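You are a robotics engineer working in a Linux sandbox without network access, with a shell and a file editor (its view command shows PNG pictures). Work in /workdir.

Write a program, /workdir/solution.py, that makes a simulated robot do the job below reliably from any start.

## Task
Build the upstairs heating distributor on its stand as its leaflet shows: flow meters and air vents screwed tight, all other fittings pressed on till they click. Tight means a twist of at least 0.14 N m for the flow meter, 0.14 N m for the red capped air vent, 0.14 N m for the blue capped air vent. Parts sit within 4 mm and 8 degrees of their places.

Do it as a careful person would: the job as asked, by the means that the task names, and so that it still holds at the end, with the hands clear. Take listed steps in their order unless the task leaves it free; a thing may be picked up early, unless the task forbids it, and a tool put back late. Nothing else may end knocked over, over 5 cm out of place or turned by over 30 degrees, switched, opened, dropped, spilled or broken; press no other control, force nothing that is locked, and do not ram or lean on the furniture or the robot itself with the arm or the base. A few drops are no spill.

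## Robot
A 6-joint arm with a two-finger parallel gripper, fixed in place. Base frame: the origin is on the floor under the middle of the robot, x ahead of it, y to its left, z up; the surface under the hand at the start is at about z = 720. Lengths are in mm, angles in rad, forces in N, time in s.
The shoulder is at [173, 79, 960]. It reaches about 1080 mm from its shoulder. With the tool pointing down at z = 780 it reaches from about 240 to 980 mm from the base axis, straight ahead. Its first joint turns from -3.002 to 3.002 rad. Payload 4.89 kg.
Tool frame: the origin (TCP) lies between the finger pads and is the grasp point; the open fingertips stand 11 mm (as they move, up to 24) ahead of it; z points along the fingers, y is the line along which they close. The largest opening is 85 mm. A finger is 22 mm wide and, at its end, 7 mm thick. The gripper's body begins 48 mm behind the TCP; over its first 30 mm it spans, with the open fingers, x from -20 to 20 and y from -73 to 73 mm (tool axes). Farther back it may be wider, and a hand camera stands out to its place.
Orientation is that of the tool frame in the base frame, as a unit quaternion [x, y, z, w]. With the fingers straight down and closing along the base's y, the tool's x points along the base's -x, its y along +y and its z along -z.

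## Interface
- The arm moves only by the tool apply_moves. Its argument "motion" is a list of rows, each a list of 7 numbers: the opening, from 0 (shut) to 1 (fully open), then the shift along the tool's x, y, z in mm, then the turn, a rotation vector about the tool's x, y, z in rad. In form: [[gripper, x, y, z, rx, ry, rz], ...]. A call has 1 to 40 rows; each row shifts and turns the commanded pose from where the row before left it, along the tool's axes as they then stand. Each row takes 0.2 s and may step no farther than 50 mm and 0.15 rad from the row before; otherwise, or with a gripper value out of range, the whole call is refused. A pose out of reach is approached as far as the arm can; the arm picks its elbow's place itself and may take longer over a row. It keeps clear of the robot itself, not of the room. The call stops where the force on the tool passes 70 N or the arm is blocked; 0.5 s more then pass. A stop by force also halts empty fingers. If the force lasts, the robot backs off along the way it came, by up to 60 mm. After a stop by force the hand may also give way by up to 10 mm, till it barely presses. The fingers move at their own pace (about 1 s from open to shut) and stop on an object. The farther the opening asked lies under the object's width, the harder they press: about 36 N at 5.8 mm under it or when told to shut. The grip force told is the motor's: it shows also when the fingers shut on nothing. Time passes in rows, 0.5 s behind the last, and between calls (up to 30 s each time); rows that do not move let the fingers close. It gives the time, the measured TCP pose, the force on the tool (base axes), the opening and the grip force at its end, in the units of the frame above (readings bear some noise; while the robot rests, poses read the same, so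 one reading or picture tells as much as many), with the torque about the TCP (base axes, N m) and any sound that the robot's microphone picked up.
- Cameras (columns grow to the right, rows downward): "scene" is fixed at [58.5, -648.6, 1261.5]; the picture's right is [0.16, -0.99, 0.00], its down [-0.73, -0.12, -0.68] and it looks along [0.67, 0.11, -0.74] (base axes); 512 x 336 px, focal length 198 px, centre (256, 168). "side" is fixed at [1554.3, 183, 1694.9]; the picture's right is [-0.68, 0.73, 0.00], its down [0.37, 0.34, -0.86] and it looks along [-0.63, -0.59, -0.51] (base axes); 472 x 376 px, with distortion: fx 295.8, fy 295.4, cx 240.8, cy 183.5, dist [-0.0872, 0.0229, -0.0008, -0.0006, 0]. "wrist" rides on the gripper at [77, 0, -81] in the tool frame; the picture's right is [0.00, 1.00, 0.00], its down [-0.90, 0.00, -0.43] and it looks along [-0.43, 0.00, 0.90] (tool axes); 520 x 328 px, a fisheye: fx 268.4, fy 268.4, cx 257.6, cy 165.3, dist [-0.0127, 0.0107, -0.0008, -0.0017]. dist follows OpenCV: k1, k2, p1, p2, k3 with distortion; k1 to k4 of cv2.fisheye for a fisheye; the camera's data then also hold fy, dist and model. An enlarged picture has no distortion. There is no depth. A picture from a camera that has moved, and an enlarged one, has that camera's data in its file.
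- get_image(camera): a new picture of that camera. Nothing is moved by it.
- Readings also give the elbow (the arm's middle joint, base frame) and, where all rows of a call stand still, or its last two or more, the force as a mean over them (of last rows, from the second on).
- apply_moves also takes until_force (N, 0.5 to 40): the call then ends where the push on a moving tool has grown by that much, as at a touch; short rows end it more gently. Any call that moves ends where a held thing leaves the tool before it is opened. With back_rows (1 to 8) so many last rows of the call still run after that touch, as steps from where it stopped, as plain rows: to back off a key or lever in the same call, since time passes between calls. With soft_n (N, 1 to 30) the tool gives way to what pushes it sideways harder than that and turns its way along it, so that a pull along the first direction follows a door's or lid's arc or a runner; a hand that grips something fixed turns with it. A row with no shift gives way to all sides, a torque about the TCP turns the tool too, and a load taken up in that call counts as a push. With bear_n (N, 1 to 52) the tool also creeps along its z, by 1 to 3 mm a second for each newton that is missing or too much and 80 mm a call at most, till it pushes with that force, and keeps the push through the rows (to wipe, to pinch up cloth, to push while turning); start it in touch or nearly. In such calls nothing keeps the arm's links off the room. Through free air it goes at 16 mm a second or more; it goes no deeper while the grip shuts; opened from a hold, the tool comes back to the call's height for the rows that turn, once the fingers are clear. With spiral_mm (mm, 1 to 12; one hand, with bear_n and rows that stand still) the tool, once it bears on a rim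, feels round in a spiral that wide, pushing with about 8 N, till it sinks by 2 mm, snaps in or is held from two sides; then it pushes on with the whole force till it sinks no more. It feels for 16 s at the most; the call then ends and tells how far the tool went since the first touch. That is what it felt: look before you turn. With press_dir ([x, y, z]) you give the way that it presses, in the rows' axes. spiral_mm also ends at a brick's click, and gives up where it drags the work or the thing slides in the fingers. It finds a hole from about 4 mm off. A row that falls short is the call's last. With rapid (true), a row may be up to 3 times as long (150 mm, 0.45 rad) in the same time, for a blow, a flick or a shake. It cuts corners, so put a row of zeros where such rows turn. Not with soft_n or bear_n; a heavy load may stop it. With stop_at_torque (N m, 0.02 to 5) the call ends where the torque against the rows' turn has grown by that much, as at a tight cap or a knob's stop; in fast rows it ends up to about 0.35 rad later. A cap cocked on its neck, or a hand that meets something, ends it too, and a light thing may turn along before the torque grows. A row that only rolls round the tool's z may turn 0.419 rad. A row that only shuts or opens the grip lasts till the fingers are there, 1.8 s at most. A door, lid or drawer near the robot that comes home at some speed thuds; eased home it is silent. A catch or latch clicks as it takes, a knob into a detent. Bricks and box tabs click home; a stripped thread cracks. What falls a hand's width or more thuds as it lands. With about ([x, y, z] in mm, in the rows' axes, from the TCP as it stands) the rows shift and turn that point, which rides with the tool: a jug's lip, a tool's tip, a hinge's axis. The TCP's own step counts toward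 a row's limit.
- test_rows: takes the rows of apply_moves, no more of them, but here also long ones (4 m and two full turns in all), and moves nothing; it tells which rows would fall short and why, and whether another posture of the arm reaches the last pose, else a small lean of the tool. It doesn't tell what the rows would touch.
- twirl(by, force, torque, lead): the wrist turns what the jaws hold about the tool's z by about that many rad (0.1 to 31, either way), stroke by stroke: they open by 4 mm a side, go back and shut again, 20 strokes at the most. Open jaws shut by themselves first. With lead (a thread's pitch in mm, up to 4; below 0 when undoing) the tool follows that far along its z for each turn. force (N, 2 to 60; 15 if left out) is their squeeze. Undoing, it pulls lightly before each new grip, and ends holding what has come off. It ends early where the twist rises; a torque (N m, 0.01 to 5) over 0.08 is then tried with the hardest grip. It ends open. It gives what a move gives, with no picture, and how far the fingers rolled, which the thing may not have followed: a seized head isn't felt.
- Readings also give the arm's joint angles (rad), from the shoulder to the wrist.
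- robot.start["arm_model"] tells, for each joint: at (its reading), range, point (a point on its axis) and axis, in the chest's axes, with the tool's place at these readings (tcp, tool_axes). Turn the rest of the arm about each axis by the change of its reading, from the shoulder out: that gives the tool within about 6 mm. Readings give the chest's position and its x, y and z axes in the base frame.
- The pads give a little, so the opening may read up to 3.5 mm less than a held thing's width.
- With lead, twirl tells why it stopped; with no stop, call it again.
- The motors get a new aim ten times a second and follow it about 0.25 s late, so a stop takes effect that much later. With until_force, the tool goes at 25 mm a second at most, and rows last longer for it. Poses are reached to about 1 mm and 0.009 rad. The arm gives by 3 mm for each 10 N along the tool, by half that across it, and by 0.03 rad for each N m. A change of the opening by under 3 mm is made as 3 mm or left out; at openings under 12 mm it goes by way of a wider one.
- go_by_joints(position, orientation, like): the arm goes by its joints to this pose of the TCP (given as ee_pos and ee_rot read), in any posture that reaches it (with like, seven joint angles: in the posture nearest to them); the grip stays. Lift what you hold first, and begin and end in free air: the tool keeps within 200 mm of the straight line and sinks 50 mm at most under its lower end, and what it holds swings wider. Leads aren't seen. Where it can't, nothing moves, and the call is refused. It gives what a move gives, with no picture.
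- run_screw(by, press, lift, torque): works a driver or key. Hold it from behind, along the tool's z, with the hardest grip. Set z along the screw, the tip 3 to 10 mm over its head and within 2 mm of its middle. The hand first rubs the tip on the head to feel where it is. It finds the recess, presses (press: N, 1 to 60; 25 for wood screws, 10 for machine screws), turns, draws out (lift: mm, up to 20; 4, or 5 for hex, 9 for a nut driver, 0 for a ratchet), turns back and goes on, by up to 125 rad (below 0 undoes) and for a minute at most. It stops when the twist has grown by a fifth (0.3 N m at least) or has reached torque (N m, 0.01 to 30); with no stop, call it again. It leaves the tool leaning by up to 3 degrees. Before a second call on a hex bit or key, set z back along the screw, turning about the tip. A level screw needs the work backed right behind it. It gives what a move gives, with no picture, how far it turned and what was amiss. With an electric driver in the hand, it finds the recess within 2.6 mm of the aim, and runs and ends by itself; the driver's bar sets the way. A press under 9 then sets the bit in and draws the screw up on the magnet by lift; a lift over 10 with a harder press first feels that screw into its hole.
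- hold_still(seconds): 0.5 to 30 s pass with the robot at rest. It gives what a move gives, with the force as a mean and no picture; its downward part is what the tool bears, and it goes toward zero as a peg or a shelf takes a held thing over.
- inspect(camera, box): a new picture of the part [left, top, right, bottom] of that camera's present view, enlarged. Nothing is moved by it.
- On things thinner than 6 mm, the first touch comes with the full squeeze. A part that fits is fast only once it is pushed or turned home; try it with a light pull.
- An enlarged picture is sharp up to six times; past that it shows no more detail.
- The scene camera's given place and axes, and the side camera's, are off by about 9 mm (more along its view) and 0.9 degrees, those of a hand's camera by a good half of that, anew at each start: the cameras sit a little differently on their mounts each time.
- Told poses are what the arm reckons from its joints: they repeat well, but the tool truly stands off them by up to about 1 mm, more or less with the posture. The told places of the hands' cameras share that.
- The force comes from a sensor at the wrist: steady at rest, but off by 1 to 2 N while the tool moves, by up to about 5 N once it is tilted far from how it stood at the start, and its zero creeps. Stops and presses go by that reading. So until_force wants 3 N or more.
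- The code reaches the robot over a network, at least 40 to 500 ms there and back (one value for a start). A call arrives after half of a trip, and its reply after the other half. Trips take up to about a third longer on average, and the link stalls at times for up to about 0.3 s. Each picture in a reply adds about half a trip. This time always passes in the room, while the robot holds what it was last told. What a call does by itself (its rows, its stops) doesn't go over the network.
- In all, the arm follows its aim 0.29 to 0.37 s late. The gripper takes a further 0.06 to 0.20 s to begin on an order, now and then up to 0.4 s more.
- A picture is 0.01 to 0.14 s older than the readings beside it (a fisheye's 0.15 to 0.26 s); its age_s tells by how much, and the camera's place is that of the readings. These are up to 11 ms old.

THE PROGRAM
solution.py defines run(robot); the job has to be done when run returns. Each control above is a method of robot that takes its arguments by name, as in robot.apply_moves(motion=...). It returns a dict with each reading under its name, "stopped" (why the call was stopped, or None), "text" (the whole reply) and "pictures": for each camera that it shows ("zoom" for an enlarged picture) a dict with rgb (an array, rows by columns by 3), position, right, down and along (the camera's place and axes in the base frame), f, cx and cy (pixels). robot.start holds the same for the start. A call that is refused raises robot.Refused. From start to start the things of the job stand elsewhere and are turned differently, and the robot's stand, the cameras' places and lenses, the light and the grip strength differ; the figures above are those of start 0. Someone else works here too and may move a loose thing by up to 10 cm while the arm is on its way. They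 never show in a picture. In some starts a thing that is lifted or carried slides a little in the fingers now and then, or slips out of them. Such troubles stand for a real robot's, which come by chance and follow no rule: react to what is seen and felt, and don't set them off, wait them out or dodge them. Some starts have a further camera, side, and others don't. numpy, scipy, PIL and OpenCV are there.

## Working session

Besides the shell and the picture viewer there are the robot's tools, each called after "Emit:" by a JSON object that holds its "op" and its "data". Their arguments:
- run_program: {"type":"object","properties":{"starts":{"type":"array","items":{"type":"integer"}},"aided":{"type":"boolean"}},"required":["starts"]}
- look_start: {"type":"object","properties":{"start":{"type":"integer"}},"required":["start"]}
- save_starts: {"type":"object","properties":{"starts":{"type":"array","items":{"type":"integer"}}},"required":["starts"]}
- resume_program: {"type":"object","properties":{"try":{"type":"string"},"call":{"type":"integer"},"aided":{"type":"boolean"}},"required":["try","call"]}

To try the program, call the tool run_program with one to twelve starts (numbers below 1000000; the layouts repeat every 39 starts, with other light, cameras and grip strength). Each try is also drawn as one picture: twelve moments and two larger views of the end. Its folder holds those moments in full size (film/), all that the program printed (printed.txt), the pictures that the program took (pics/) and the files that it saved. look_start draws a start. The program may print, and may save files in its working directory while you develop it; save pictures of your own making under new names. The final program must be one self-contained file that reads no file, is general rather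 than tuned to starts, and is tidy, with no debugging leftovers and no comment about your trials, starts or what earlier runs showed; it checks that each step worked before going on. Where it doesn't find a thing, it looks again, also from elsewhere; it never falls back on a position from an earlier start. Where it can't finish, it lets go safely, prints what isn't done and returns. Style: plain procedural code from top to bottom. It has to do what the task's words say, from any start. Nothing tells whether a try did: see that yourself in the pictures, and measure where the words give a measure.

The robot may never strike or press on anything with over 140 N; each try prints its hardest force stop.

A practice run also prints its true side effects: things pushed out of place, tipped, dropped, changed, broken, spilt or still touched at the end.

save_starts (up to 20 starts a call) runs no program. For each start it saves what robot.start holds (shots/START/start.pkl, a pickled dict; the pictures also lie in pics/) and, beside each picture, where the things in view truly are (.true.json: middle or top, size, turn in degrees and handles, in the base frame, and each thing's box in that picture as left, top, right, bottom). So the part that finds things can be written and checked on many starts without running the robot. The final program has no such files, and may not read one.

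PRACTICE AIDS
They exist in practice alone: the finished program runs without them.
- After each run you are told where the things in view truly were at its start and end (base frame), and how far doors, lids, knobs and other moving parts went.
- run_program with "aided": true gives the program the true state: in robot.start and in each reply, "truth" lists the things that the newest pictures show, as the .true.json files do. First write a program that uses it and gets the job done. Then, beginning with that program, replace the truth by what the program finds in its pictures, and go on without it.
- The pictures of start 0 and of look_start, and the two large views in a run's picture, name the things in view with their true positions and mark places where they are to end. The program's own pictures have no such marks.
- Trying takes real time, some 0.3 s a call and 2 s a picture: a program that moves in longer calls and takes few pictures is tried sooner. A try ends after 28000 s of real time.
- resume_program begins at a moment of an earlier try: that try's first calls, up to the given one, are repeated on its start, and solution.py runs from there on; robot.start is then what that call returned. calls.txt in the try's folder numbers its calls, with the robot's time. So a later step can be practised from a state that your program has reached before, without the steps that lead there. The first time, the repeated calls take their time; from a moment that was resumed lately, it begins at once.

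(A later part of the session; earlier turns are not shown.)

```bash
cd /workdir && cat src/d_motion.py src/e_plan.py
```

```text
# -------------------------------------------------------------------------------------------------------- motion

def note(reply, aim=None):
    """Keeps a reply's readings, and the pose that the next rows start from. Raises if the load is gone."""
    S.reply, S.width = reply, reply['width']
    S.heard += ' '.join(line for line in reply['text'].splitlines() if line.startswith('heard'))
    S.tool = frame(*reply['ee_pos'])
    S.tool[:3, :3] = Rotation.from_quat(reply['ee_rot']).as_matrix()
    S.aim = S.tool.copy()
    if aim is not None and not reply['stopped']:
        S.aim[:3, :3] = S.tool[:3, :3] @ Rotation.from_rotvec(turn_between(S.tool, aim).clip(-.007, .007)).as_matrix()
        S.aim[:3, 3] += (aim - S.tool)[:3, 3].clip(-.7, .7)
    if S.held and (S.width < S.opening + 2.5 or 'left the tool' in (reply['stopped'] or '')):
        part, S.held = S.held, None
        part.pose, part.last_seen = None, S.tool[:3, 3]
        raise RuntimeError(f'the {part.kind} left the fingers')


def follow(poses, **options):
    """Moves the tool through the poses and tells whether something stopped it."""
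    for first in range(0, len(poses), 40):
        batch = poses[first:first + 40]
        steps = inv(np.concatenate([[S.aim], batch[:-1]])) @ batch
        rows = np.c_[np.full(len(batch), S.opening / 85), steps[:, :3, 3], Rotation.from_matrix(steps[:, :3, :3]).as_rotvec()]
        note(S.robot.apply_moves(motion=rows.tolist(), **options), None if 'bear_n' in options else batch[-1])
        if S.reply['stopped']:
            return True
    return False


def move_freely(poses):
    if follow(poses) or norm((S.tool - poses[-1])[:3, 3]) > 6:
        raise RuntimeError(f"the arm fell short ({S.reply['stopped']})")


def grip(opening):
    S.opening = min(opening, 85)
    follow(S.aim[None])


def sweep(goal):
    """Goes directly to a pose high over the table."""
    move_freely(in_steps(posture_of(np.array([S.aim, goal])), 47, .14))


def travel(goal):
    """Goes to a pose on a way that is clear of all that is mapped."""
    S.heading_for = goal
    map_room()
    load = placed(S.hold, load_points(S.held.kind)) if S.held else None
    chain = route(S.aim, goal, max(S.width, S.opening), load)
    if chain is None:
        raise RuntimeError('there is no clear way for the arm')
    move_freely(in_steps(chain, 47, .14))


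def way_up(tools):
    """The steepest direction along the faces of the pads."""
    closing = tools[..., :3, 1]
    return unit(UP - closing * closing[..., 2:])


def backed_off(tools, distance):
    poses = tools + np.zeros(np.shape(distance) + (1, 1))
    poses[..., :3, 3] += np.asarray(distance)[..., None] * way_up(tools)
    return poses


def back_off(distance):
    """Rises along the faces of the pads, gently at first, as far as the arm reaches."""
    poses = backed_off(S.aim, np.r_[3, 9, np.arange(20, distance - 5, 20), distance])
    reached = np.logical_and.accumulate(span_of(posture_of(poses)) < 815)
    if reached[0] and follow(poses[reached]):
        raise RuntimeError('the hand could not rise')


def lower(goal, force, careful, beyond=0.):
    """Lowers the tool to a pose and beyond, the last part slowly, till the force grows. Tells how far above it ends."""
    above = (S.aim - goal)[:3, 3] @ way_up(goal)
    heights = np.r_[np.arange(above - 5, careful, -8), np.arange(min(careful, above - 1.5), -beyond, -1.5), -beyond]
    stopped = follow(backed_off(goal, heights), until_force=force)
    if 'out of reach' in S.reply['text']:
        raise RuntimeError('the arm fell short')
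    above = (S.tool - goal)[:3, 3] @ way_up(goal)
    S.aim = backed_off(goal, above if stopped else -beyond)
    return above


def aiming(eye, target, heading):
    """The tool pose that puts the camera at an eye, looking at a target, with the picture's top toward a heading."""
    along, heading = np.broadcast_arrays(unit(target - eye), np.stack([np.cos(heading), np.sin(heading), 0 * heading], -1))
    right = unit(np.cross(along, heading))
    pose = frame(np.zeros(along.shape[:-1]))
    pose[..., :3, :] = np.stack([right, np.cross(along, right), along, eye + 0 * along], -1)
    return pose @ inv(LENS)


def picture(half):
    """An enlarged picture of the middle of the wrist camera's view, once the arm has settled."""
    time.sleep(.5)
    box = [258 - half, max(165 - half, 0), 258 + half, min(165 + half, 328)]
    return new_view(S.robot.inspect(camera='wrist', box=box)['pictures']['zoom'])


def view_from(eye, target, heading, half):
    """A view from high over the table; the eye moves toward the robot or away from it as far as the arm needs."""
    inward = unit((SHOULDER - eye) * (1, 1, 0))
    eyes = eye + np.array(sorted(range(-200, 700, 10), key=abs))[:, None, None] * inward
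    tools = aiming(eyes, target, heading + np.array([0, .2, -.2])).reshape(-1, 4, 4)
    postures = posture_of(tools)
    sweep(tools[np.argmax(within_reach(postures) & (span_of(postures) < 797))])
    return picture(half)


def look_at(point, distance, half, like=None, slant=25):
    """A close view of a point, at about the given slant and with the tool turned about like another pose."""
    S.opening = 85
    map_room()
    slants, sides, headings = np.meshgrid(np.array([0, 13, 25, 38, 50]) * DEG, *[np.arange(16) * np.pi / 8] * 2)
    ways = frame(yaw=sides.ravel(), pitch=slants.ravel())[:, :3, 2]
    tools = aiming(point + distance * ways, point, headings.ravel())
    like = S.aim if like is None else like
    sight = point + np.linspace(45, distance, 30)[:, None, None] * ways
    cost = (abs(slants.ravel() / DEG - slant) / 15 + Rotation.from_matrix((inv(like) @ tools)[:, :3, :3]).magnitude()
            + .3 * abs(posture_of(tools)[:, 5] - posture_of(like)[5]) + 4 * (1 - ramp(room_at(sight).min(0), 0, 25)))
    gaps = clearance(tools, 85)
    cost += 4 * (1 - ramp(gaps, 8, 30)) + 99 * (gaps < 8) + ramp(span_of(posture_of(tools)), 770, 813)
    cost += 2 * shunned(tools)
    if cost.min() > 99:
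        raise RuntimeError('the camera gets no close view')
    travel(tools[cost.argmin()])
    view = picture(half)
    bare = bare_table(view, S.grid) & S.table & (S.clutter < 70)
    S.clutter[bare], S.bare[bare] = 0, True
    return view


# ------------------------------------------------------------------------------------------------------ planning

# Where the pads can take each family: the pinch's pose (it closes along its y), its width, the spins about the
# part's axis that it allows, how far the fingertips may go past it, and what it costs. Parts go on by a free one.
ALL_ROUND, BOTH_WAYS = np.arange(24) * 15 * DEG, np.array([0, np.pi])
PINCHES = {
    'bar': [(frame(-35, 0, 16), 32, BOTH_WAYS, (2, 8), 0)],
    'clip': [(frame(z=14), 55, BOTH_WAYS, (2, 6, 10), 0), (frame(z=18, yaw=np.pi / 2), 20, BOTH_WAYS, (3, 7), 3)],
    'vent': [(frame(z=25), 30, ALL_ROUND, (2, 6, 12), 0), (frame(z=25, roll=np.pi / 2), 50, BOTH_WAYS, (2, 7), 3)],
    'meter': [(frame(z=21), 26, ALL_ROUND, (2, 5), 0), (frame(z=29, roll=np.pi / 2), 58, BOTH_WAYS, (2, 7), 3)],
    'actuator': [(frame(z=29), 40, ALL_ROUND, (2, 7, 12), 0), (frame(z=25.75, roll=np.pi / 2), 51.5, BOTH_WAYS, (4, 10), 3)],
    'handle': [(frame(z=15), 54, BOTH_WAYS, (-2, 2, 7), 0), (frame(z=9, yaw=np.pi / 2), 19, BOTH_WAYS, (1, 5), 0),
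               (frame(z=8, roll=np.pi / 2), 16, BOTH_WAYS, (2, 6), 3)],
    'dial': [(frame(z=21), 37.5, ALL_ROUND, (2, 8), 0), (frame(z=14, roll=np.pi / 2), 28, BOTH_WAYS, (2, 8), 3)],
}
SCREWED = ('vent', 'meter')
STANDOFF = 60


def access_cost(tools, width, spare):
    """What it costs to come down to each pose with the fingers open by some spare, and to leave again."""
    gaps = clearance(tools, width)
    for height in (0, 15, 35, STANDOFF):
        alive = gaps > -1
        if alive.any():
            gaps[alive] = np.minimum(gaps[alive], clearance(backed_off(tools[alive], height), width + spare))
    lean = np.arccos(-tools[:, 2, 2].clip(-1, 1)) / (45 * DEG)
    stretch = ramp(span_of(posture_of(tools)), 760, 813)
    cost = 6 * (1 - ramp(gaps, 0, 12)) ** 2 + 25 * (gaps < 1.5) + lean ** 2 + 2 * stretch ** 2 + 3 * shunned(tools)
    return np.where(gaps > -1, cost, np.inf)


def pinches_for(kind, pose):
    """The ways to take a part from above at a pose, whatever lies round it. Their poses are in the part's axes."""
    grasps = []
    for pinch, width, spins, depths, extra in PINCHES[family(kind)]:
        spin, swing, depth = (a.ravel() for a in np.meshgrid(spins, np.arange(-24, 24) * 7.5 * DEG, depths))
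        poses = frame(yaw=spin) @ pinch if family(kind) != 'bar' else pinch @ frame(yaw=spin)
        poses = poses @ frame(pitch=swing) @ DOWN @ frame(z=depth - finger_reach(width))
        tools = pose @ poses
        tilt = abs(tools[:, 2, 1])
        costs = extra + .25 * (max(depths) - depth) + 25 * tilt ** 2
        grasps += [SimpleNamespace(pose=poses[i], width=width, free=not extra, swing=abs(swing[i]), cost=costs[i])
                   for i in np.flatnonzero((tools[:, 2, 2] < -np.cos(65 * DEG)) & (tilt < .55))]
    return grasps


def grasps_of(part):
    """The ways to take a part where it is, the cheapest first; none if it lies under something."""
    points = placed(part.pose, (load_points(part.kind) + MIDDLE[part.kind] / 4) / 1.25)
    if S.heights[cells_of(points)].max() > points[:, 2].max() - TOP + 15:
        return []
    grasps = pinches_for(part.kind, part.pose)
    for width in {grasp.width for grasp in grasps}:
        alike = [grasp for grasp in grasps if grasp.width == width]
        tools = part.pose @ np.array([grasp.pose for grasp in alike])
        for grasp, wide, narrow in zip(alike, access_cost(tools, width, 16), access_cost(tools, width, 9) + 1.5):
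            grasp.cost, grasp.spare = grasp.cost + min(wide, narrow), 16 if wide < narrow else 9
    return sorted((grasp for grasp in grasps if grasp.cost < np.inf), key=lambda grasp: grasp.cost)


def free_spots(part):
    """Places of bare table with room round them, near a part and the stand, and what each costs."""
    site = gap_to(height_map(planned_solids(SEATS)) > 0) < 20
    points, gap = S.grid[::4, ::4], gap_to(~S.bare | site | (S.heights > 0))[::4, ::4]
    reach = norm((points - SHOULDER)[..., :2], axis=-1)
    cost = (norm(points - middle(part), axis=-1) / 250 + norm(points - S.stand[:3, 3], axis=-1) / 400
            + 8 * (1 - ramp(gap, 20, 80)) ** 2 + ((reach - 780).clip(0) / 60) ** 2 + ((480 - reach).clip(0) / 60) ** 2)
    cost[gap < 32] = np.inf
    spots = []
    while len(spots) < 16 and cost.min() < np.inf:
        spot = points.reshape(-1, 3)[cost.argmin()]
        spots.append((*spot[:2], cost.min()))
        cost[norm(points - spot, axis=-1) < 55] = np.inf
    return np.reshape(spots, (-1, 3))


def onward_cost(kind, goals):
    """What it costs at each of several poses, alike but for place and turn, to take a part for its next move."""
    swings = (0, 1) if goals[0, 2, 2] > .9 else (40, 61)
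    grasps = [grasp for grasp in pinches_for(kind, goals[0]) if grasp.free and swings[0] <= grasp.swing / DEG < swings[1]]
    grasps = sorted(grasps, key=lambda grasp: grasp.cost)[:18]
    costs = [access_cost(goals @ grasp.pose, grasp.width, 12) for grasp in grasps[::1 + 2 * (swings[0] == 0)]]
    return np.min(costs + [np.full(len(goals), 40.)], 0)


def cheapest(part, grasps, goals, goal_costs, final):
    """The cheapest move of a part to one of the goals by one of the grasps, or None."""
    best = None
    for grasp in grasps:
        bound = best.cost if best else np.inf
        tools = goals @ grasp.pose
        hopeful = np.flatnonzero((grasp.cost + goal_costs < bound) & (tools[:, 2, 2] < -np.cos(65 * DEG)))
        if len(hopeful):
            rolls = abs(posture_of(tools[hopeful])[:, 5] - posture_of(part.pose @ grasp.pose)[5])
            costs = grasp.cost + goal_costs[hopeful] + access_cost(tools[hopeful], grasp.width, 9) + .15 * rolls
            if costs.min() < bound:
                best = SimpleNamespace(part=part, grasp=grasp, goal=goals[hopeful[costs.argmin()]], cost=costs.min(), final=final)
    return best


def plan(part, seat=None):
    """A part's next move: onto a seat if it stands upright, else to a free spot, nearer to upright if possible."""
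    map_room(part)
    kind, grasps, upright = family(part.kind), grasps_of(part), part.pose[2, 2] > .9
    if seat is not None and (upright or kind == 'bar'):
        spins = {'bar': [0], 'dial': [0], 'clip': BOTH_WAYS, 'handle': BOTH_WAYS}.get(kind, ALL_ROUND)
        most = 1 if kind in SCREWED else 46 if kind == 'bar' else 16
        fitting = [grasp for grasp in grasps if grasp.free and grasp.swing < most * DEG]
        move = cheapest(part, fitting, seat @ frame(yaw=spins), np.zeros(len(spins)), True)
        if move:
            return move
    spots = free_spots(part)
    if kind == 'bar' or not len(spots) or not grasps:
        return None
    x, y, cost = np.repeat(spots, 12, 0).T
    yaw = np.tile(ALL_ROUND[::2], len(spots))
    options = [(resting(part.kind, x, y, yaw, 0), 10)]
    if part.pose[2, 2] < -.7:
        options = [(resting(part.kind, x, y, yaw, pitch), 20) for pitch in (np.pi / 2, -np.pi / 2)]
    if not upright:
        level = placed(part.pose, CORNERS[part.kind])[:, 2].min()
        options.append((frame(x, y, TOP, yaw) @ frame(*-middle(part)[:2], -level) @ part.pose, 28))
    moves = []
    for goals, extra in options:
        if not moves or min(move.cost for move in moves) > extra + cost.min():
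            moves += filter(None, [cheapest(part, grasps, goals, extra + cost + onward_cost(part.kind, goals), False)])
    return min(moves, key=lambda move: move.cost, default=None)


def hemmed_in(part):
    """Whether a loose fitting will be hard to take once all that comes before its turn is on the stand."""
    turn = max(index for index, seat in enumerate(SEATS) if seat[0] == part.kind)
    planned = planned_solids(SEATS[:turn])
    if family(part.kind) == 'bar' or gap_to(height_map(planned) > 0)[cells_of(middle(part))] > 80:
        return False
    map_room(part, planned)
    return not any(grasp.cost < 9 for grasp in grasps_of(part))
```

```bash
cd /workdir && cat src/f_find.py src/g_work.py
```

```text
# ------------------------------------------------------------------------------------------------ finding things

def rise():
    """Lifts the hand high over the table."""
    posture = posture_of(S.aim)
    posture[2] += max(0, TOP + 480 - S.aim[2, 3])
    posture[1] = min(posture[1], np.sqrt(800 ** 2 - posture[2] ** 2))
    sweep(tool_at(posture))


def find_stand():
    """Looks down for the stand, first where the hand is, then from over other parts of the table that it has seen."""
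    facing, seen = np.arctan2(*(S.aim[:3, 3] - SHOULDER)[1::-1]), []
    for share, reach in ((.5, 600), (.25, 600), (.75, 600), (.5, 600), (.3, 800), (.7, 800), (.5, 800)):
        below = frame(*SHOULDER[:2], TOP, facing)
        view = view_from(*placed(below, [(560, 0, 600), (reach, 0, 0)]), facing + np.pi, 225)
        S.stand = spot_stand(view)
        if S.stand is not None:
            return
        plane = plane_under(view)
        x, y, _ = (plane[bare_table(view, plane)] - SHOULDER).T
        seen += list(np.arctan2(y, x)[abs(np.hypot(x, y) - 660) < 120])
        facing = np.quantile(seen or [facing], share)
    raise RuntimeError('the stand is nowhere to be seen')


def scan():
    """Two rows of overlapping views of the whole table, and some of the stand."""
    stations = [((x, -110, 500), (x, -110, 0), -90, 170) for x in range(-420, 481, 150)]
    stations += [((x, 170, 520), (x, 170, 0), 90, 190) for x in range(480, -421, -150)]
    stations += [((x, y, 440), (-20, -70, 20), heading, 135)
                 for x, y, heading in ((-150, -70, 90), (0, 60, 45), (150, -70, 0), (0, -200, 45), (-60, -40, 180))]
    yaw = np.arctan2(S.stand[1, 0], S.stand[0, 0])
    rise()
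    return [view_from(*placed(S.stand, [eye, target]), yaw + heading * DEG, half) for eye, target, heading, half in stations]


def spot_missing(views):
    """Gives poses to the missing parts that the views show, and takes their outlines off the map of clutter."""
    missing = [part for part in S.parts if part.pose is None]
    for part in missing:
        if family(part.kind) == 'bar':
            part.pose = spot_bar(part.kind, views)
    spot_fittings(views)
    for part in missing:
        if part.pose is not None:
            near = (gap_to(height_map(solids_of(SHAPES[part.kind], part.pose)) > 0) < 12) & (S.clutter < 75)
            if family(part.kind) == 'bar':
                S.clutter[near] = S.clutter[near].clip(0, 25)
                near = (abs(placed(inv(part.pose), S.grid)[..., :2] - (-35, 0)) < (45, 40)).all(-1) & (S.clutter < 75)
            S.clutter[near] = 0
            S.bare |= near & S.table
    S.clutter = np.where(S.clutter < 70, cv2.morphologyEx(S.clutter, cv2.MORPH_OPEN, np.ones((5, 5), np.uint8)), S.clutter)


def survey():
    rise()
    find_stand()
    views = scan()
    if calibrate(views) > 1.5:
        raise RuntimeError('the views do not agree with each other')
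    S.stand = fit([evidence(view, STAND, S.stand, [], 25) for view in views[-5:]], STAND, S.stand, 2, .1)[0]
    lay_grid()
    map_clutter(views)
    spot_missing(views)


def search(part):
    """Looks for a missing part: round the place where it was last seen, from several sides, then all over the table."""
    if part.last_seen is not None:
        ground, views = np.r_[part.last_seen[:2], TOP + 20], []
        for distance, slant, turn in ((380, 0, 0), (330, 25, 90), (300, 25, 90), (260, 38, 90)):
            views.append(look_at(ground, distance, 165, S.aim @ frame(yaw=turn * DEG), slant))
            if len(views) > 1:
                spot_missing(views)
            if part.pose is not None:
                return
    spot_missing(scan())


def recheck(part, like):
    """Looks closely at a loose part and corrects its pose. Gives the view, or None if the part isn't there."""
    part.last_seen = middle(part)
    if family(part.kind) == 'bar':
        view = look_at(placed(part.pose, [(0, 0, 34)])[0], 240, 165, like)
        pose, match = fit_bar(part.kind, part.pose, [view], (0, 1, 5))
    else:
        view = look_at(middle(part), 200, 120, like)
        found = match_part(part.kind, placed(part.pose, [anchor_of(part.kind)])[0], [view], known_solids(part),
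                           np.arccos(part.pose[2, 2].clip(-1, 1)))
        pose, match = found.pose, min(found.quality)
    part.pose = pose if match > .3 else None
    return view if match > .3 else None


def confirm(part, views):
    """Refines a part's pose with a last view from over it. Raises if that doesn't show it."""
    shape = SHAPES[part.kind]
    if family(part.kind) == 'bar':
        pose = fit_bar(part.kind, part.pose, views, (0, 1, 2, 4, 5))[0]
        match = fit_bar(part.kind, pose, views[-1:], ())[1]
    else:
        patches = [evidence(view, shape, part.pose, known_solids(part), 15) for view in views]
        pose = fit(patches, shape, part.pose, .7, .1)[0]
        match = quality(patches[-1:], shape, pose)[0]
    if match < .15:
        raise RuntimeError(f'the {part.kind} is no longer where it was')
    part.pose = along_needle(pose, views) if family(part.kind) == 'dial' and pose[2, 2] > .9 else pose


def measure_bar(bar, seat):
    """Measures the pose of a bar on the stand, and tells whether it lies right down in its cradles."""
    point = placed(seat, [(0, 0, 34)])[0]
    views = [look_at(point, 220, 150, S.stand @ frame(yaw=yaw) @ DOWN) for yaw in (np.pi / 2, -np.pi / 2)]
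    bar.pose, match = fit_bar(bar.kind, seat, views, (0, 1, 2, 4, 5))
    off = inv(seat) @ bar.pose
    if match < .3:
        bar.pose, bar.last_seen = None, point
    elif (abs(off[:3, 3]) < 4.5).all() and abs(off[2, 0]) < 2 * DEG:
        bar.pose = fit_bar(bar.kind, seat, views, (0, 1, 5))[0]
        return True
    return False


# ------------------------------------------------------------------------------------------------------ handling

THREAD_PITCH, THREAD_TURN, TIGHT = 2, 18.5, .2      # mm, rad from the first bite to the stop, N m


def take(move, view):
    """Comes down over a part, shuts the fingers on it and lifts it."""
    part, grasp = move.part, move.grasp
    S.opening = grasp.width + grasp.spare
    travel(backed_off(part.pose @ grasp.pose, STANDOFF))
    confirm(part, [view, picture(165 if family(part.kind) == 'bar' else 130)])
    goal = part.pose @ grasp.pose
    move_freely(np.array([backed_off(goal, STANDOFF - 10)]))
    if lower(goal, 7, 3) > 2.5:
        raise RuntimeError(f'a finger met something beside the {part.kind}')
    grip(grasp.width - 8)
    if not grasp.width - 4.5 < S.width < grasp.width + 2.5:
        grip(max(S.width + 8, grasp.width + grasp.spare))
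        raise RuntimeError(f'the fingers did not shut on the {part.kind} as they should')
    missed = (inv(S.tool) @ goal)[:3, 3]
    S.held, S.hold = part, frame(missed[0], 0, missed[2]) @ inv(grasp.pose)
    back_off(STANDOFF)


def let_go(pose):
    """Opens the fingers and leaves the load at a pose."""
    S.held.pose, S.held = pose, None
    grip(S.width + 10)


def bring(goal):
    """Carries the load over a pose and tells where the tool has to go to put it there."""
    travel(backed_off(goal @ inv(S.hold), 45 if family(S.held.kind) == 'bar' else 30))
    S.heard = ''
    return goal @ inv(S.hold)


def set_down(pose):
    """Puts the load down on the table."""
    lower(bring(pose), 4, 6, 5)
    let_go(pose)
    back_off(STANDOFF)


def lay_in(bar, seat):
    """Lowers a bar into its cradles. Where a collar catches on a cradle, it tries again a little farther along."""
    goal = bring(seat)
    for along in (0, 1.6, -1.6, 3.2, -3.2, 0):
        shifted = frame(*along * seat[:3, 0]) @ goal
        if S.reply['stopped']:
            back_off(15)
            move_freely(backed_off(shifted, [(S.aim - goal)[:3, 3] @ way_up(goal)]))
        if lower(shifted, 10, 10, 12) < 3.5:
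            break
    let_go(seat)
    back_off(STANDOFF)
    bar.fitted = measure_bar(bar, seat)
    if not bar.fitted:
        raise RuntimeError(f'the {bar.kind} does not lie right in its cradles')


def feel_in(force):
    """Lets the load feel round on its stud till it sinks, then pushes it on. Tells whether it sank."""
    follow(np.array([S.aim] * 3), bear_n=force, spiral_mm=5, press_dir=(-UP @ S.aim[:3, :3]).tolist())
    return 'sank' in (S.reply['stopped'] or '')


def clicked():
    return max(S.heard.rfind('snap'), S.heard.rfind('click')) > S.heard.rfind('pop')


def press_on(part, seat):
    """Presses the load onto its seat till it clicks."""
    goal = bring(seat)
    if part.kind != 'clip':
        lower(goal, 4, 15, 3)
        if not feel_in(20) and not clicked():
            raise RuntimeError(f'the {part.kind} did not find its stud')
        goal[:2, 3] = backed_off(S.tool, (goal - S.tool)[2, 3] / way_up(goal)[2])[:2, 3]
    for force in (22, 32):
        if not clicked():
            if S.reply['stopped']:
                back_off(3)
            lower(goal, force, 6, force / 3 + 4)
    if not clicked():
        raise RuntimeError(f'the {part.kind} did not click')
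    part.fitted = True
    let_go(seat)
    back_off(STANDOFF)


def screw_on(part, seat):
    """Sets the load on its thread and turns it till it is tight."""
    goal = bring(seat)
    if lower(goal, 4, 15) > 9 and not feel_in(10):
        raise RuntimeError(f'the {part.kind} did not find its thread')
    S.held, part.pose, part.last_seen, rolled = None, None, seat[:3, 3], 0
    for by in (3, 31, 31, 31):
        note(S.robot.twirl(by=by, force=15, torque=TIGHT, lead=THREAD_PITCH))
        S.opening, rolled = S.width, rolled + S.reply['fingers rolled']
        if 'torque asked for' in (S.reply['stopped'] or ''):
            part.pose, part.fitted = seat, True
            back_off(STANDOFF)
            return
        height = goal[2, 3] + max(THREAD_TURN - rolled, 0) * THREAD_PITCH / (2 * np.pi)
        S.opening = max(S.width, PINCHES[family(part.kind)][0][1] + 9)
        move_freely(np.array([S.aim, backed_off(S.aim, height - S.aim[2, 3])]))
    raise RuntimeError(f'the {part.kind} did not get tight')


def carry_out(move, view):
    kind = family(move.part.kind)
    take(move, view)
    if not move.final:
        set_down(move.goal)
    else:
        (lay_in if kind == 'bar' else screw_on if kind in SCREWED else press_on)(move.part, move.goal)


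def move_part(part, seat, move):
    """Looks at a part, plans its move anew from what is seen, and makes it. Tells whether there was a way."""
    view = recheck(part, part.pose @ move.grasp.pose if move else None)
    move = view and plan(part, seat)
    if move:
        carry_out(move, view)
    return bool(move) or not view


def recover():
    """Gets the hand clear after a setback, and puts what it holds back where it was taken."""
    back_off(STANDOFF)
    if S.held:
        set_down(S.held.pose)


def advance(kind, seat):
    """Does the next thing that it takes to get a part of a kind onto a seat."""
    lost = [part for part in S.parts if part.pose is None and (part.kind == kind or part.last_seen is not None)]
    loose = [part for part in loose_parts() if part.kind == kind]
    if lost and (lost[0].last_seen is not None or not loose):
        search(lost[0])
        lost[0].last_seen = lost[0].last_seen if lost[0].kind == kind and not loose else None
        return
    options = [(part, plan(part, seat)) for part in loose]
    part, move = min(options, key=lambda option: option[1].cost if option[1] else np.inf)
    if not move_part(part, seat, move):
        for other in sorted(loose_parts(), key=lambda other: norm(middle(other) - middle(part)))[1:4]:
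            move = norm(middle(other) - middle(part)) < 130 and plan(other)
            if move and move_part(other, None, move):
                break


def persist(action, done, attempts):
    """Repeats an action till it is done, recovering from each setback. Tells whether it got done."""
    for _ in range(attempts):
        try:
            if S.upset:
                recover()
                S.upset = False
            if done():
                return True
            action()
        except (RuntimeError, S.robot.Refused) as setback:
            print(f'Setback: {setback}.')
            S.upset = True
            S.setbacks.append(S.heading_for)
    return done()


def clear_site():
    """Moves the loose fittings away that the distributor would hem in."""
    for part in loose_parts():
        persist(lambda: move_part(part, None, plan(part)), lambda: part.pose is None or not hemmed_in(part), 3)


def fill_seat(seat):
    kind, count = seat[0], sum(part.fitted for part in S.parts)
    return persist(lambda: advance(kind, seat_pose(seat)), lambda: sum(part.fitted for part in S.parts) > count, 14)


def assemble():
    for index, seat in enumerate(SEATS):
        if index < sum(part.fitted for part in S.parts):
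            continue
        if any(seat is step[0] for step in STEPS):
            clear_site()
        if not fill_seat(seat):
            raise RuntimeError(f'a {seat[0]} could not be put on')


def run(robot):
    S.robot, S.held, S.opening, S.heard, S.upset, S.setbacks = robot, None, 85, '', False, []
    S.tint, S.mount_fix = None, np.eye(4)
    S.parts = [SimpleNamespace(kind=kind, pose=None, last_seen=None, fitted=False) for kind, _, _ in SEATS]
    note(robot.start)
    S.heading_for = S.tool
    try:
        survey()
        assemble()
    except RuntimeError as trouble:
        print(f'Not done: {trouble}.')
```

```bash
cd /workdir && for f in harness build ed off t6 t7 tv pv; do echo "#### $f"; cat dev/$f.py; done; ls runs states
```

```text
#### harness


# ===== dev harness
import pickle, base64, zlib, os, sys, traceback
np.set_printoptions(precision=1, suppress=True, linewidth=200)
LOG = []; TRACE = open('trace.txt', 'w')
def tr(*a): print(*a, file=TRACE, flush=True)
PLAIN = ('t','ee_pos','ee_rot','ft_force','torque','width','finger_force','joint angles','elbow','chest position','chest axes','mean force',"joints allow a turn about the tool's z of")
class Spy:
    def __init__(s, robot): s.r, s.start, s.Refused, s.n = robot, robot.start, robot.Refused, OPT.get('call', 0)
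    def __getattr__(s, name):
        def call(**kw):
            r = getattr(s.r, name)(**kw); s.n += 1
            who = [f.name for f in traceback.extract_stack()[:-1] if f.name not in ('follow','move_freely','call','run','_run','assemble','fill_seat','carry_out','wrapped') and f.filename.endswith('solution.py')]
            who = '/'.join(who[-3:])
            if 'truth' in r: S.truth = r['truth']
            if name == 'inspect':
                p = r['pictures']['zoom']
                state = dict(tool=S.tool, width=S.width, held=S.held and S.held.kind, hold=getattr(S, 'hold', None), fix=S.mount_fix, tint=S.tint, stand=getattr(S, 'stand', None), parts=[(q.kind, q.pose, q.fitted) for q in S.parts])
                LOG.append((s.n, who, {k: v for k, v in p.items() if k != 'rgb'}, cv2.imencode('.png', np.ascontiguousarray(p['rgb'], np.uint8))[1], r.get('truth'), state))
                tr(s.n, who, 'picture', truth_of(S.held.kind, S.tool @ S.hold, True) if S.held else '')
            else:
                extra = ['STOP' if 'changed by as much' in l else l[:260] for l in r['text'].split('\n') if l.split(':')[0] not in PLAIN and l]
                tr(s.n, who, len(kw.get('motion', [])), {k: v for k, v in kw.items() if k not in ('motion', 'press_dir')} or '', 't', r['t'], r['ee_pos'], 'F', r['ft_force'], 'T', r['torque'], 'w', r['width'], *extra)
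            return r
        return call
NAMES = {'clip':'saddle clip','meter':'flow meter','red vent':'red capped air vent','blue vent':'blue capped air vent','actuator':'valve actuator','red dial':'red dial thermometer','blue dial':'blue dial thermometer'}
def truth_of(kind, pose, tool=False):
    c = placed(pose, [MIDDLE[kind]])[0]
    tt = [x for x in getattr(S, 'truth', []) if x['name'] == NAMES.get(kind, kind) or ('handle' in kind and 'handle' in x['name'] and kind.split()[0] in x['name'])]
    if not tt: return f'{kind}: no truth'
    x = min(tt, key=lambda x: norm(c - x['centre'])); e = x['centre'] - c
    ax = pose[:3, 2] if abs(pose[2, 2]) < .7 else pose[:3, 0]
    return f"{kind}: truth-belief {e @ S.tool[:3, :3] if tool else e} yaw {x['yaw']} vs {np.degrees(np.arctan2(ax[1], ax[0])):.0f} tilt {x['tilt']} vs {np.degrees(np.arccos(pose[2, 2].clip(-1, 1))):.0f}"
def wrap(name, after=None, before=None):
    f = globals()[name]
    def wrapped(*a, **k):
        if before: before(*a)
        r = f(*a, **k)
        if after: after(r, *a)
        return r
    globals()[name] = wrapped
def state():
    d = {k: v for k, v in vars(S).items() if k not in ('robot', 'room', 'heights', 'grid', 'reply', 'truth', 'filled', 'views')}
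    d['filled'] = len(S.filled); d['clutter'] = S.clutter.round().astype(np.uint16)
    return zlib.compress(pickle.dumps(d))
def checkpoint(*a): open(f'state_{S.robot.n:04d}.bin', 'wb').write(state()); tr('=== checkpoint', S.robot.n, a[0] if a else '', 'cpu', round(time.process_time()), 'wall', round(time.time() - T0))
wrap('fill_seat', before=checkpoint)
wrap('recheck', after=lambda r, part, *a: tr('   recheck', r, truth_of(part.kind, part.pose) if part.pose is not None else None))
wrap('measure_bar', after=lambda r, bar: tr('   bar', r, (inv(S.stand) @ bar.pose)[:3, 3], truth_of(bar.kind, bar.pose)))
wrap('lower', after=lambda r, *a: tr('   above', round(r, 1)))
wrap('carry_out', before=lambda m: tr('--- move', m.part.kind, 'final' if m.final else 'to spot', 'cost', round(m.cost, 1), 'w', m.grasp.width, m.grasp.spare, 'swing', round(m.grasp.swing / DEG), 'from', placed(inv(S.stand), [middle(m.part)])[0], 'to', (inv(S.stand) @ m.goal)[:3, 3]))
_print = print
def print(*a, **k):
    _print(*a, **k)
    if 'file' not in k: tr('!!!', *a)
_run = run; T0 = time.time()
def run(robot):
    spy = Spy(robot)
    try:
        if 'state' in OPT:
            d = pickle.loads(zlib.decompress(base64.b64decode(OPT['state']))); vars(S).update(d); S.robot = spy
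            keep, stand = S.clutter.astype(np.float32), S.stand; S.stand = S.map_pose @ frame(650, 450); lay_grid(); S.clutter, S.stand = keep, stand
            S.filled = [e for st in STEPS for e in st][:d['filled']]; note(robot.start, S.aim)
            exec(OPT.get('code', 'assemble()'), globals())
        else:
            exec(OPT.get('pre', ''), globals())
            _run(spy)
    except (Exception, SystemExit):
        print(traceback.format_exc()[-900:])
    finally:
        pickle.dump(LOG, open('log.pkl', 'wb'))
        print('filled', len(S.filled), 't', S.reply['t'], 'cpu', round(time.process_time()), 'wall', round(time.time() - T0))
#### build
# build.py [final] [state=FILE] [pre=CODE] [code=CODE]
import sys,glob,base64,re
src=''.join(open(f).read() for f in sorted(glob.glob('/workdir/src/*.py')))
if 'final' not in sys.argv:
    opt=dict(a.split('=',1) for a in sys.argv[1:])
    if 'state' in opt:
        opt['call']=int(re.search(r'state_(\d+)',opt['state']).group(1)); opt['state']=base64.b64encode(open(opt['state'],'rb').read()).decode()
    src+='\nOPT = '+repr(opt)+'\n'+open('/workdir/dev/harness.py').read()
compile(src,'solution.py','exec'); open('/workdir/solution.py','w').write(src); print(len(src.splitlines()),'lines')
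#### ed
def sub(f,a,b):
    f='/workdir/src/'+f; s=open(f).read(); assert a in s,(f,a); open(f,'w').write(s.replace(a,b,1))
def swap(f,name,new):
    "replaces a top-level function"
    import re
    f='/workdir/src/'+f; s=open(f).read(); m=re.search(r'^def '+name+r'\(.*?(?=^\S|\Z)',s,re.S|re.M); m2=re.search(r'^def '+name+r'\([^\n]*\n(?:(?:[ ][^\n]*)?\n)*',s,re.M)
    assert m2,name; old=m2[0]; tail=old[len(old.rstrip('\n')):]; open(f,'w').write(s.replace(old,(new.strip('\n')+tail) if new else '',1))
#### off
# offline helpers: load the source parts as one module
import sys,glob,types,pickle,time,numpy as np,cv2
from scipy.spatial.transform import Rotation as Rot
np.set_printoptions(precision=2,suppress=True,linewidth=200)
M=types.ModuleType('M'); SRC=''.join(open(f).read() for f in sorted(glob.glob('/workdir/src/*.py')))
open('/tmp/joined.py','w').write(SRC); exec(compile(SRC,'/tmp/joined.py','exec'),M.__dict__); S=M.S
NAMES={'saddle clip':'clip','flow meter':'meter','red capped air vent':'red vent','blue capped air vent':'blue vent','valve actuator':'actuator','flow bar':'flow bar','return bar':'return bar','red dial thermometer':'red dial','blue dial thermometer':'blue dial'}
def overlay(view,solids,im=None,col=(0,255,255)):
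    im=view.rgb[...,::-1].copy() if im is None else im
    for c,p in solids:
        cv2.polylines(im,[cv2.convexHull(np.round(M.pixels(view,c)*16).clip(-9e4,9e4).astype(np.int32))],True,col,1,cv2.LINE_AA,4)
    return im
PAL=np.array([[0,160,0],[0,0,255],[255,60,0],[0,180,255],[255,255,255],[130,130,130],[120,0,120],[0,0,0]],float)
def paintim(view): return np.clip(view.paints.astype(float)/100@PAL,0,255).astype(np.uint8)
def montage(ims,cols,f,sc=1):
    h=max(i.shape[0] for i in ims); w=max(i.shape[1] for i in ims); ims=[np.pad(i,((0,h-i.shape[0]),(0,w-i.shape[1]),(0,0))) for i in ims]
    ims+=[ims[0]*0]*(-len(ims)%cols); m=np.vstack([np.hstack(ims[i:i+cols]) for i in range(0,len(ims),cols)])
    cv2.imwrite(f,m if sc==1 else cv2.resize(m,None,fx=sc,fy=sc,interpolation=cv2.INTER_AREA))
def heat(H): return cv2.applyColorMap(np.clip(np.sqrt(H[::-1].clip(0)/300)*255,0,255).astype(np.uint8),cv2.COLORMAP_TURBO)
def views_of(folder):
    "all logged pictures of a run as views, with call number, caller, truth and state"
    out=[]
    for n,who,p,png,truth,st in pickle.load(open(folder+'/log.pkl','rb')):
        S.tool,S.width,S.tint,S.mount_fix=st['tool'],st['width'],st['tint'],st['fix']
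        v=M.new_view(dict(p,rgb=cv2.imdecode(png,1))); v.n,v.who,v.truth,v.st=n,who,truth,st; out.append(v)
    return out
#### t6
# offline planning test on saved survey states: t6.py N...
import sys; sys.path.insert(0,'dev')
from off import *
import zlib
cv2.setNumThreads(1)
def load(s):
    d=pickle.load(open(f'states/{s}.pkl','rb')) if '/' not in s else pickle.loads(zlib.decompress(open(s,'rb').read()))
    S.setbacks=[]; S.heard=''; vars(S).update(d); keep,stand=S.clutter.astype(np.float32),S.stand; S.stand=S.map_pose@M.frame(650,450); M.lay_grid(); S.clutter,S.stand=keep,stand; S.held=None
def sp(c): return M.placed(np.linalg.inv(S.stand),[c])[0,:2].round()
class Fake:
    t=0
    def apply_moves(s,motion,**kw):
        T=S.aim.copy()
        for r in motion:
            assert np.linalg.norm(r[1:4])<50 and np.linalg.norm(r[4:])<.15,r
            D=np.eye(4); D[:3,3]=r[1:4]; D[:3,:3]=Rot.from_rotvec(r[4:]).as_matrix(); T=T@D
        s.t+=.2*len(motion)+.7
        return dict(ee_pos=T[:3,3],ee_rot=Rot.from_matrix(T[:3,:3]).as_quat(),width=S.opening+(8 if S.held else 0),stopped=None,text='')
def do(m):
    p,g=m.part,m.grasp; txt=f" {p.kind[:5]}{'>' if not m.final else '='}{m.cost:.0f}"+('' if m.final or m.goal[2,2]>.9 else 'L')
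    try:
        M.look_at(M.middle(p),300 if 'bar' in p.kind else 200,100,p.pose@g.pose); S.opening=g.width+g.spare
        M.travel(M.backed_off(p.pose@g.pose,M.STANDOFF)); S.held,S.hold=p,np.linalg.inv(g.pose); S.width=g.width; S.opening=g.width-8
        M.travel(M.backed_off(m.goal@g.pose,45 if 'bar' in p.kind else 30))
    except RuntimeError as e: txt+=' !!'+str(e)
    if m.final and M.family(p.kind) in M.SCREWED:
        M.map_room(p); c=M.clearance(m.goal@g.pose@M.frame(yaw=M.ALL_ROUND),g.width+14); c=c[c>-90].min()
        if c<1.5: txt+=f'(twirl {c:.0f})'
    S.held=None; p.pose=m.goal; p.fitted=m.final; S.aim=S.tool=M.backed_off(m.goal@g.pose,M.STANDOFF)
    return txt
def dry():
    S.robot=Fake(); S.opening=85; M.picture=lambda half: None; M.bare_table=lambda v,g: np.zeros(g.shape[:2],bool); out=''; n=0; t=time.time()
    for step in M.STEPS:
        for p in M.loose_parts():
            if M.hemmed_in(p):
                m=M.plan(p); out+=' RESCUE'+(do(m) if m else f' {p.kind} {sp(M.middle(p))} NO PLAN'); n+=1
        for seat in step:
            kind=seat[0]; txt=''; worst=0
            for k in range(5):
                loose=[p for p in M.loose_parts() if p.kind==kind]; moves=[M.plan(p,M.seat_pose(seat)) for p in loose]
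                if not any(moves):
                    p=[p for p in S.parts if p.kind==kind and not p.fitted][0]; worst=99
                    txt+=f' {kind} NO PLAN '+str(None if p.pose is None else (sp(M.middle(p)),np.linalg.norm((M.middle(p)-M.SHOULDER)[:2]).round())); p.pose=M.seat_pose(seat); p.fitted=True; break
                m=min(filter(None,moves),key=lambda m:m.cost); txt+=do(m); n+=1; worst=max(worst,m.cost-(0 if m.final else 10 if m.goal[2,2]>.9 else 28))
                if m.final: break
            if worst>18 or k>2 or '!' in txt or '(' in txt or '-v' in sys.argv: out+=' |'+txt
    print(n,'moves; travel %.0f cpu %.0f'%(S.robot.t,time.time()-t),out,flush=True)
if __name__=='__main__':
    for s in sys.argv[1:]:
        if s[0]!='-': load(s); print(s,end=': '); dry()
#### t7
# survey vision on logged runs: t7.py folder...   (saves the state for planning tests)
import sys; sys.path.insert(0,'dev')
from off import *
import os
cv2.setNumThreads(1)
def kind_of(name):
    if 'handle' in name: return name.split()[0]+' handle'
    return NAMES[name]
def survey(folder):
    V=views_of(folder); S.tint=None; S.mount_fix=np.eye(4); S.held=None; S.stand=None; T={}; Q=[]; E=[]
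    for v in V:
        v.paints=M.paints_of(v.rgb,v.lens[0,0]/(v.told[2,3]-720))
        if 'find_stand' in v.who and S.stand is None: S.stand=M.spot_stand(v); first=v is V[0]
        if 'scan' in v.who or 'find_stand' in v.who:
            for x in v.truth or []: T[x['name'],tuple(x['centre'])]=x
    T=list(T.values()); V=[v for v in V if 'scan' in v.who][:19]; res=M.calibrate(V)
    S.stand=M.fit([M.evidence(v,M.STAND,S.stand,[],25) for v in V[-5:]],M.STAND,S.stand,2,.1)[0]
    S.parts=[types.SimpleNamespace(kind=k,pose=None,last_seen=None,fitted=False) for st in M.STEPS for k,_,_ in st]
    M.lay_grid(); M.map_clutter(V); D=[]; sf=M.spot_fittings; M.spot_fittings=lambda v:D.extend(sf(v)); t=time.time(); M.spot_missing(V); M.spot_fittings=sf
    fb=[x for x in T if x['name']=='flow bar'][0]; e=np.linalg.inv(M.frame(*fb['centre'][:2],720,np.radians(fb['yaw']))@M.frame(34,150))@S.stand
    sp=lambda c:M.placed(np.linalg.inv(S.stand),[c])[0,:2].round()
    print(folder,first,'calib %.2f'%res,'stand',e[:2,3],'%.2f'%np.degrees(e[1,0]),'base',sp(M.SHOULDER),'t %.0f'%(time.time()-t),len(T))
    for p in S.parts:
        if p.pose is None: print('   MISSING',p.kind); continue
        c=M.middle(p); m=[m for m in D if m.pose is p.pose]; tt=[x for x in T if x['name'] in NAMES and kind_of(x['name'])==p.kind or 'handle' in x['name'] and kind_of(x['name'])==p.kind]
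        if not tt: Q.append((p.kind[0]+p.kind.split()[1][0],sp(c).tolist(),round(p.pose[2,2]),round(sum(m[0].quality),2))); continue
        x=min(tt,key=lambda x:np.linalg.norm(c[:2]-x['centre'][:2])); ax=p.pose[:3,2] if x['tilt']>45 else p.pose[:3,0]
        dy=(np.degrees(np.arctan2(ax[1],ax[0]))-x['yaw']+180)%360-180; dy=(dy+90)%180-90 if p.kind=='clip' else 0 if 'dial' in p.kind else dy
        tilt=np.degrees(np.arccos(p.pose[2,2].clip(-1,1)))
        E.append((np.linalg.norm((c-x['centre'])[:2]),abs(dy)))
        if np.linalg.norm(c-x['centre'])>4.5 or abs(dy)>8 or abs(tilt-x['tilt'])>10 or (m and sum(m[0].quality)<1.2):
            print(f"   {p.kind:12s} at {sp(c)} err {(c-x['centre']).round(1)} yaw {dy:.0f} tilt {tilt:.0f}/{x['tilt']}",(round(m[0].score),np.array(m[0].quality)) if m else '')
    for m in D:
        if not any(p.pose is m.pose for p in S.parts) and sum(m.quality)>1.45: print('   unused',m.kind,sp(M.middle(m)),round(m.score),np.array(m.quality))
    print('   median err',np.median(E,0),Q)
    S.aim=S.tool=V[-1].tool; S.truth=T
    os.makedirs('states',exist_ok=True); pickle.dump({k:v for k,v in vars(S).items() if k not in('room','heights','grid')},open('states/'+folder.split('start')[-1]+'.pkl','wb'))
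if __name__=='__main__':
    for f in sys.argv[1:]: survey(f)
#### tv
# compact trace: tv.py folder [from] [to]
import sys,re
a=int(sys.argv[2]) if len(sys.argv)>2 else 0; b=int(sys.argv[3]) if len(sys.argv)>3 else 1e9; n=0; out=''
for l in open(sys.argv[1]+'/trace.txt'):
    l=re.sub(r' +',' ',l.rstrip()); m=re.match(r'(\d+) (\S+)',l)
    if m: n=int(m[1])
    if not a<=n<=b: continue
    l=l.replace('truth-belief ','').replace('[ ','[').replace(' ]',']')
    if l.startswith('==='): out+='\n='+l[14:].split(' cpu')[0]
    elif l.startswith('---'): out+=f'\n  {n} '+re.sub(r' -?[\d.]+\]',']',l[9:]).replace('cost ','c').replace('swing ','sw')
    elif l.startswith('!!!'): out+=f'\n  {n} '+l
    elif l.startswith(' recheck'): out+=(f' | rc{n} '+('' if 'True' in l else 'FALSE ')+(l.split(':')[-1] if 'truth' not in l else '')) if ('False' in l or '-v' in sys.argv) else ''
    elif l.startswith(' above'): out+=' ^'+l[7:]
    elif l.startswith(' bar'): out+='\n '+l[:4]+l[4:9]+l[l.index('['):].split(' yaw')[0]
    elif m:
        if 'bring/picture' in l and 'no truth' not in l: out+=' | hand'+l.split(':')[-1].replace(' vs ','/')
        if 'take/grip' in l: out+=' w'+l.split(' w ')[1]
        if 'heard' in l: out+=' '+l[l.index('heard'):][:40]
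        if 'left' in l.split(' w ')[-1] : out+=f' [{n} {m[2]} LEFT]'
        if 'lead' in l: out+=f'\n     {n} twirl z'+re.search(r'([\d.]+)\] F',l)[1]+l.split(' w ')[1][:230]
        if 'spiral' in l: out+=' spiral'+l.split(' w ')[1].replace('the tool went since the first touch:','')
print(out)
#### pv
# picture viewer: pv.py folder:call,call ...  [-o overlay] [-p paints] [c=cols] [s=scale]
import sys; sys.path.insert(0,'dev')
from off import *
def get(folder,ns):
    out=[]
    for n,who,p,png,truth,st in pickle.load(open(folder+'/log.pkl','rb')):
        if ns(n,who):
            S.tool,S.width,S.tint,S.mount_fix=st['tool'],st['width'],st['tint'],st['fix']
            v=M.new_view(dict(p,rgb=cv2.imdecode(png,1))); v.n,v.who,v.truth,v.st=n,who,truth,st; out.append(v)
    return out
def restore(v):
    st=v.st; S.mount_fix,S.stand,S.tint,S.tool,S.held=st['fix'],st['stand'],st['tint'],st['tool'],None
    S.parts=[types.SimpleNamespace(kind=k,pose=p,fitted=f) for k,p,f in st['parts']]
if __name__=='__main__':
    ims=[]; o=dict(a.split('=') for a in sys.argv[1:] if '=' in a)
    for a in sys.argv[1:]:
        if ':' not in a: continue
        f,ns=a.split(':'); ns=[int(x) for x in ns.split(',')]
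        for v in get('runs/'+f.replace('s','_start'),lambda n,w:n in ns):
            restore(v); im=v.rgb[...,::-1].copy()
            if '-o' in sys.argv:
                overlay(v,M.known_solids(),im)
                if v.st['held']: overlay(v,M.solids_of(M.SHAPES[v.st['held']],v.tool@v.st['hold']),im,(255,0,255))
            cv2.putText(im,f'{f}:{v.n}',(5,20),0,.7,(255,255,0),2); ims.append(im)
            if '-p' in sys.argv: ims.append(paintim(v))
    montage(ims,int(o.get('c',3)),'view/a.png',float(o.get('s',1)))
runs:
002_start1
004_start6
005_start18
006_start18
007_start18
008_start18
009_start18
010_start18
011_start18
013_start1
013_start13
013_start15
013_start26
013_start36
013_start4
014_start0
014_start1
014_start10
014_start11
014_start2
014_start3
014_start4
014_start5
014_start6
014_start7
014_start8
014_start9
015_start0
015_start3
015_start6
015_start9
016_start3
017_start0
017_start2
017_start3
017_start4
017_start6
017_start9
018_start0

states:
0.pkl
1.pkl
10.pkl
11.pkl
2.pkl
3.pkl
4.pkl
5.pkl
6.pkl
8.pkl
9.pkl
```

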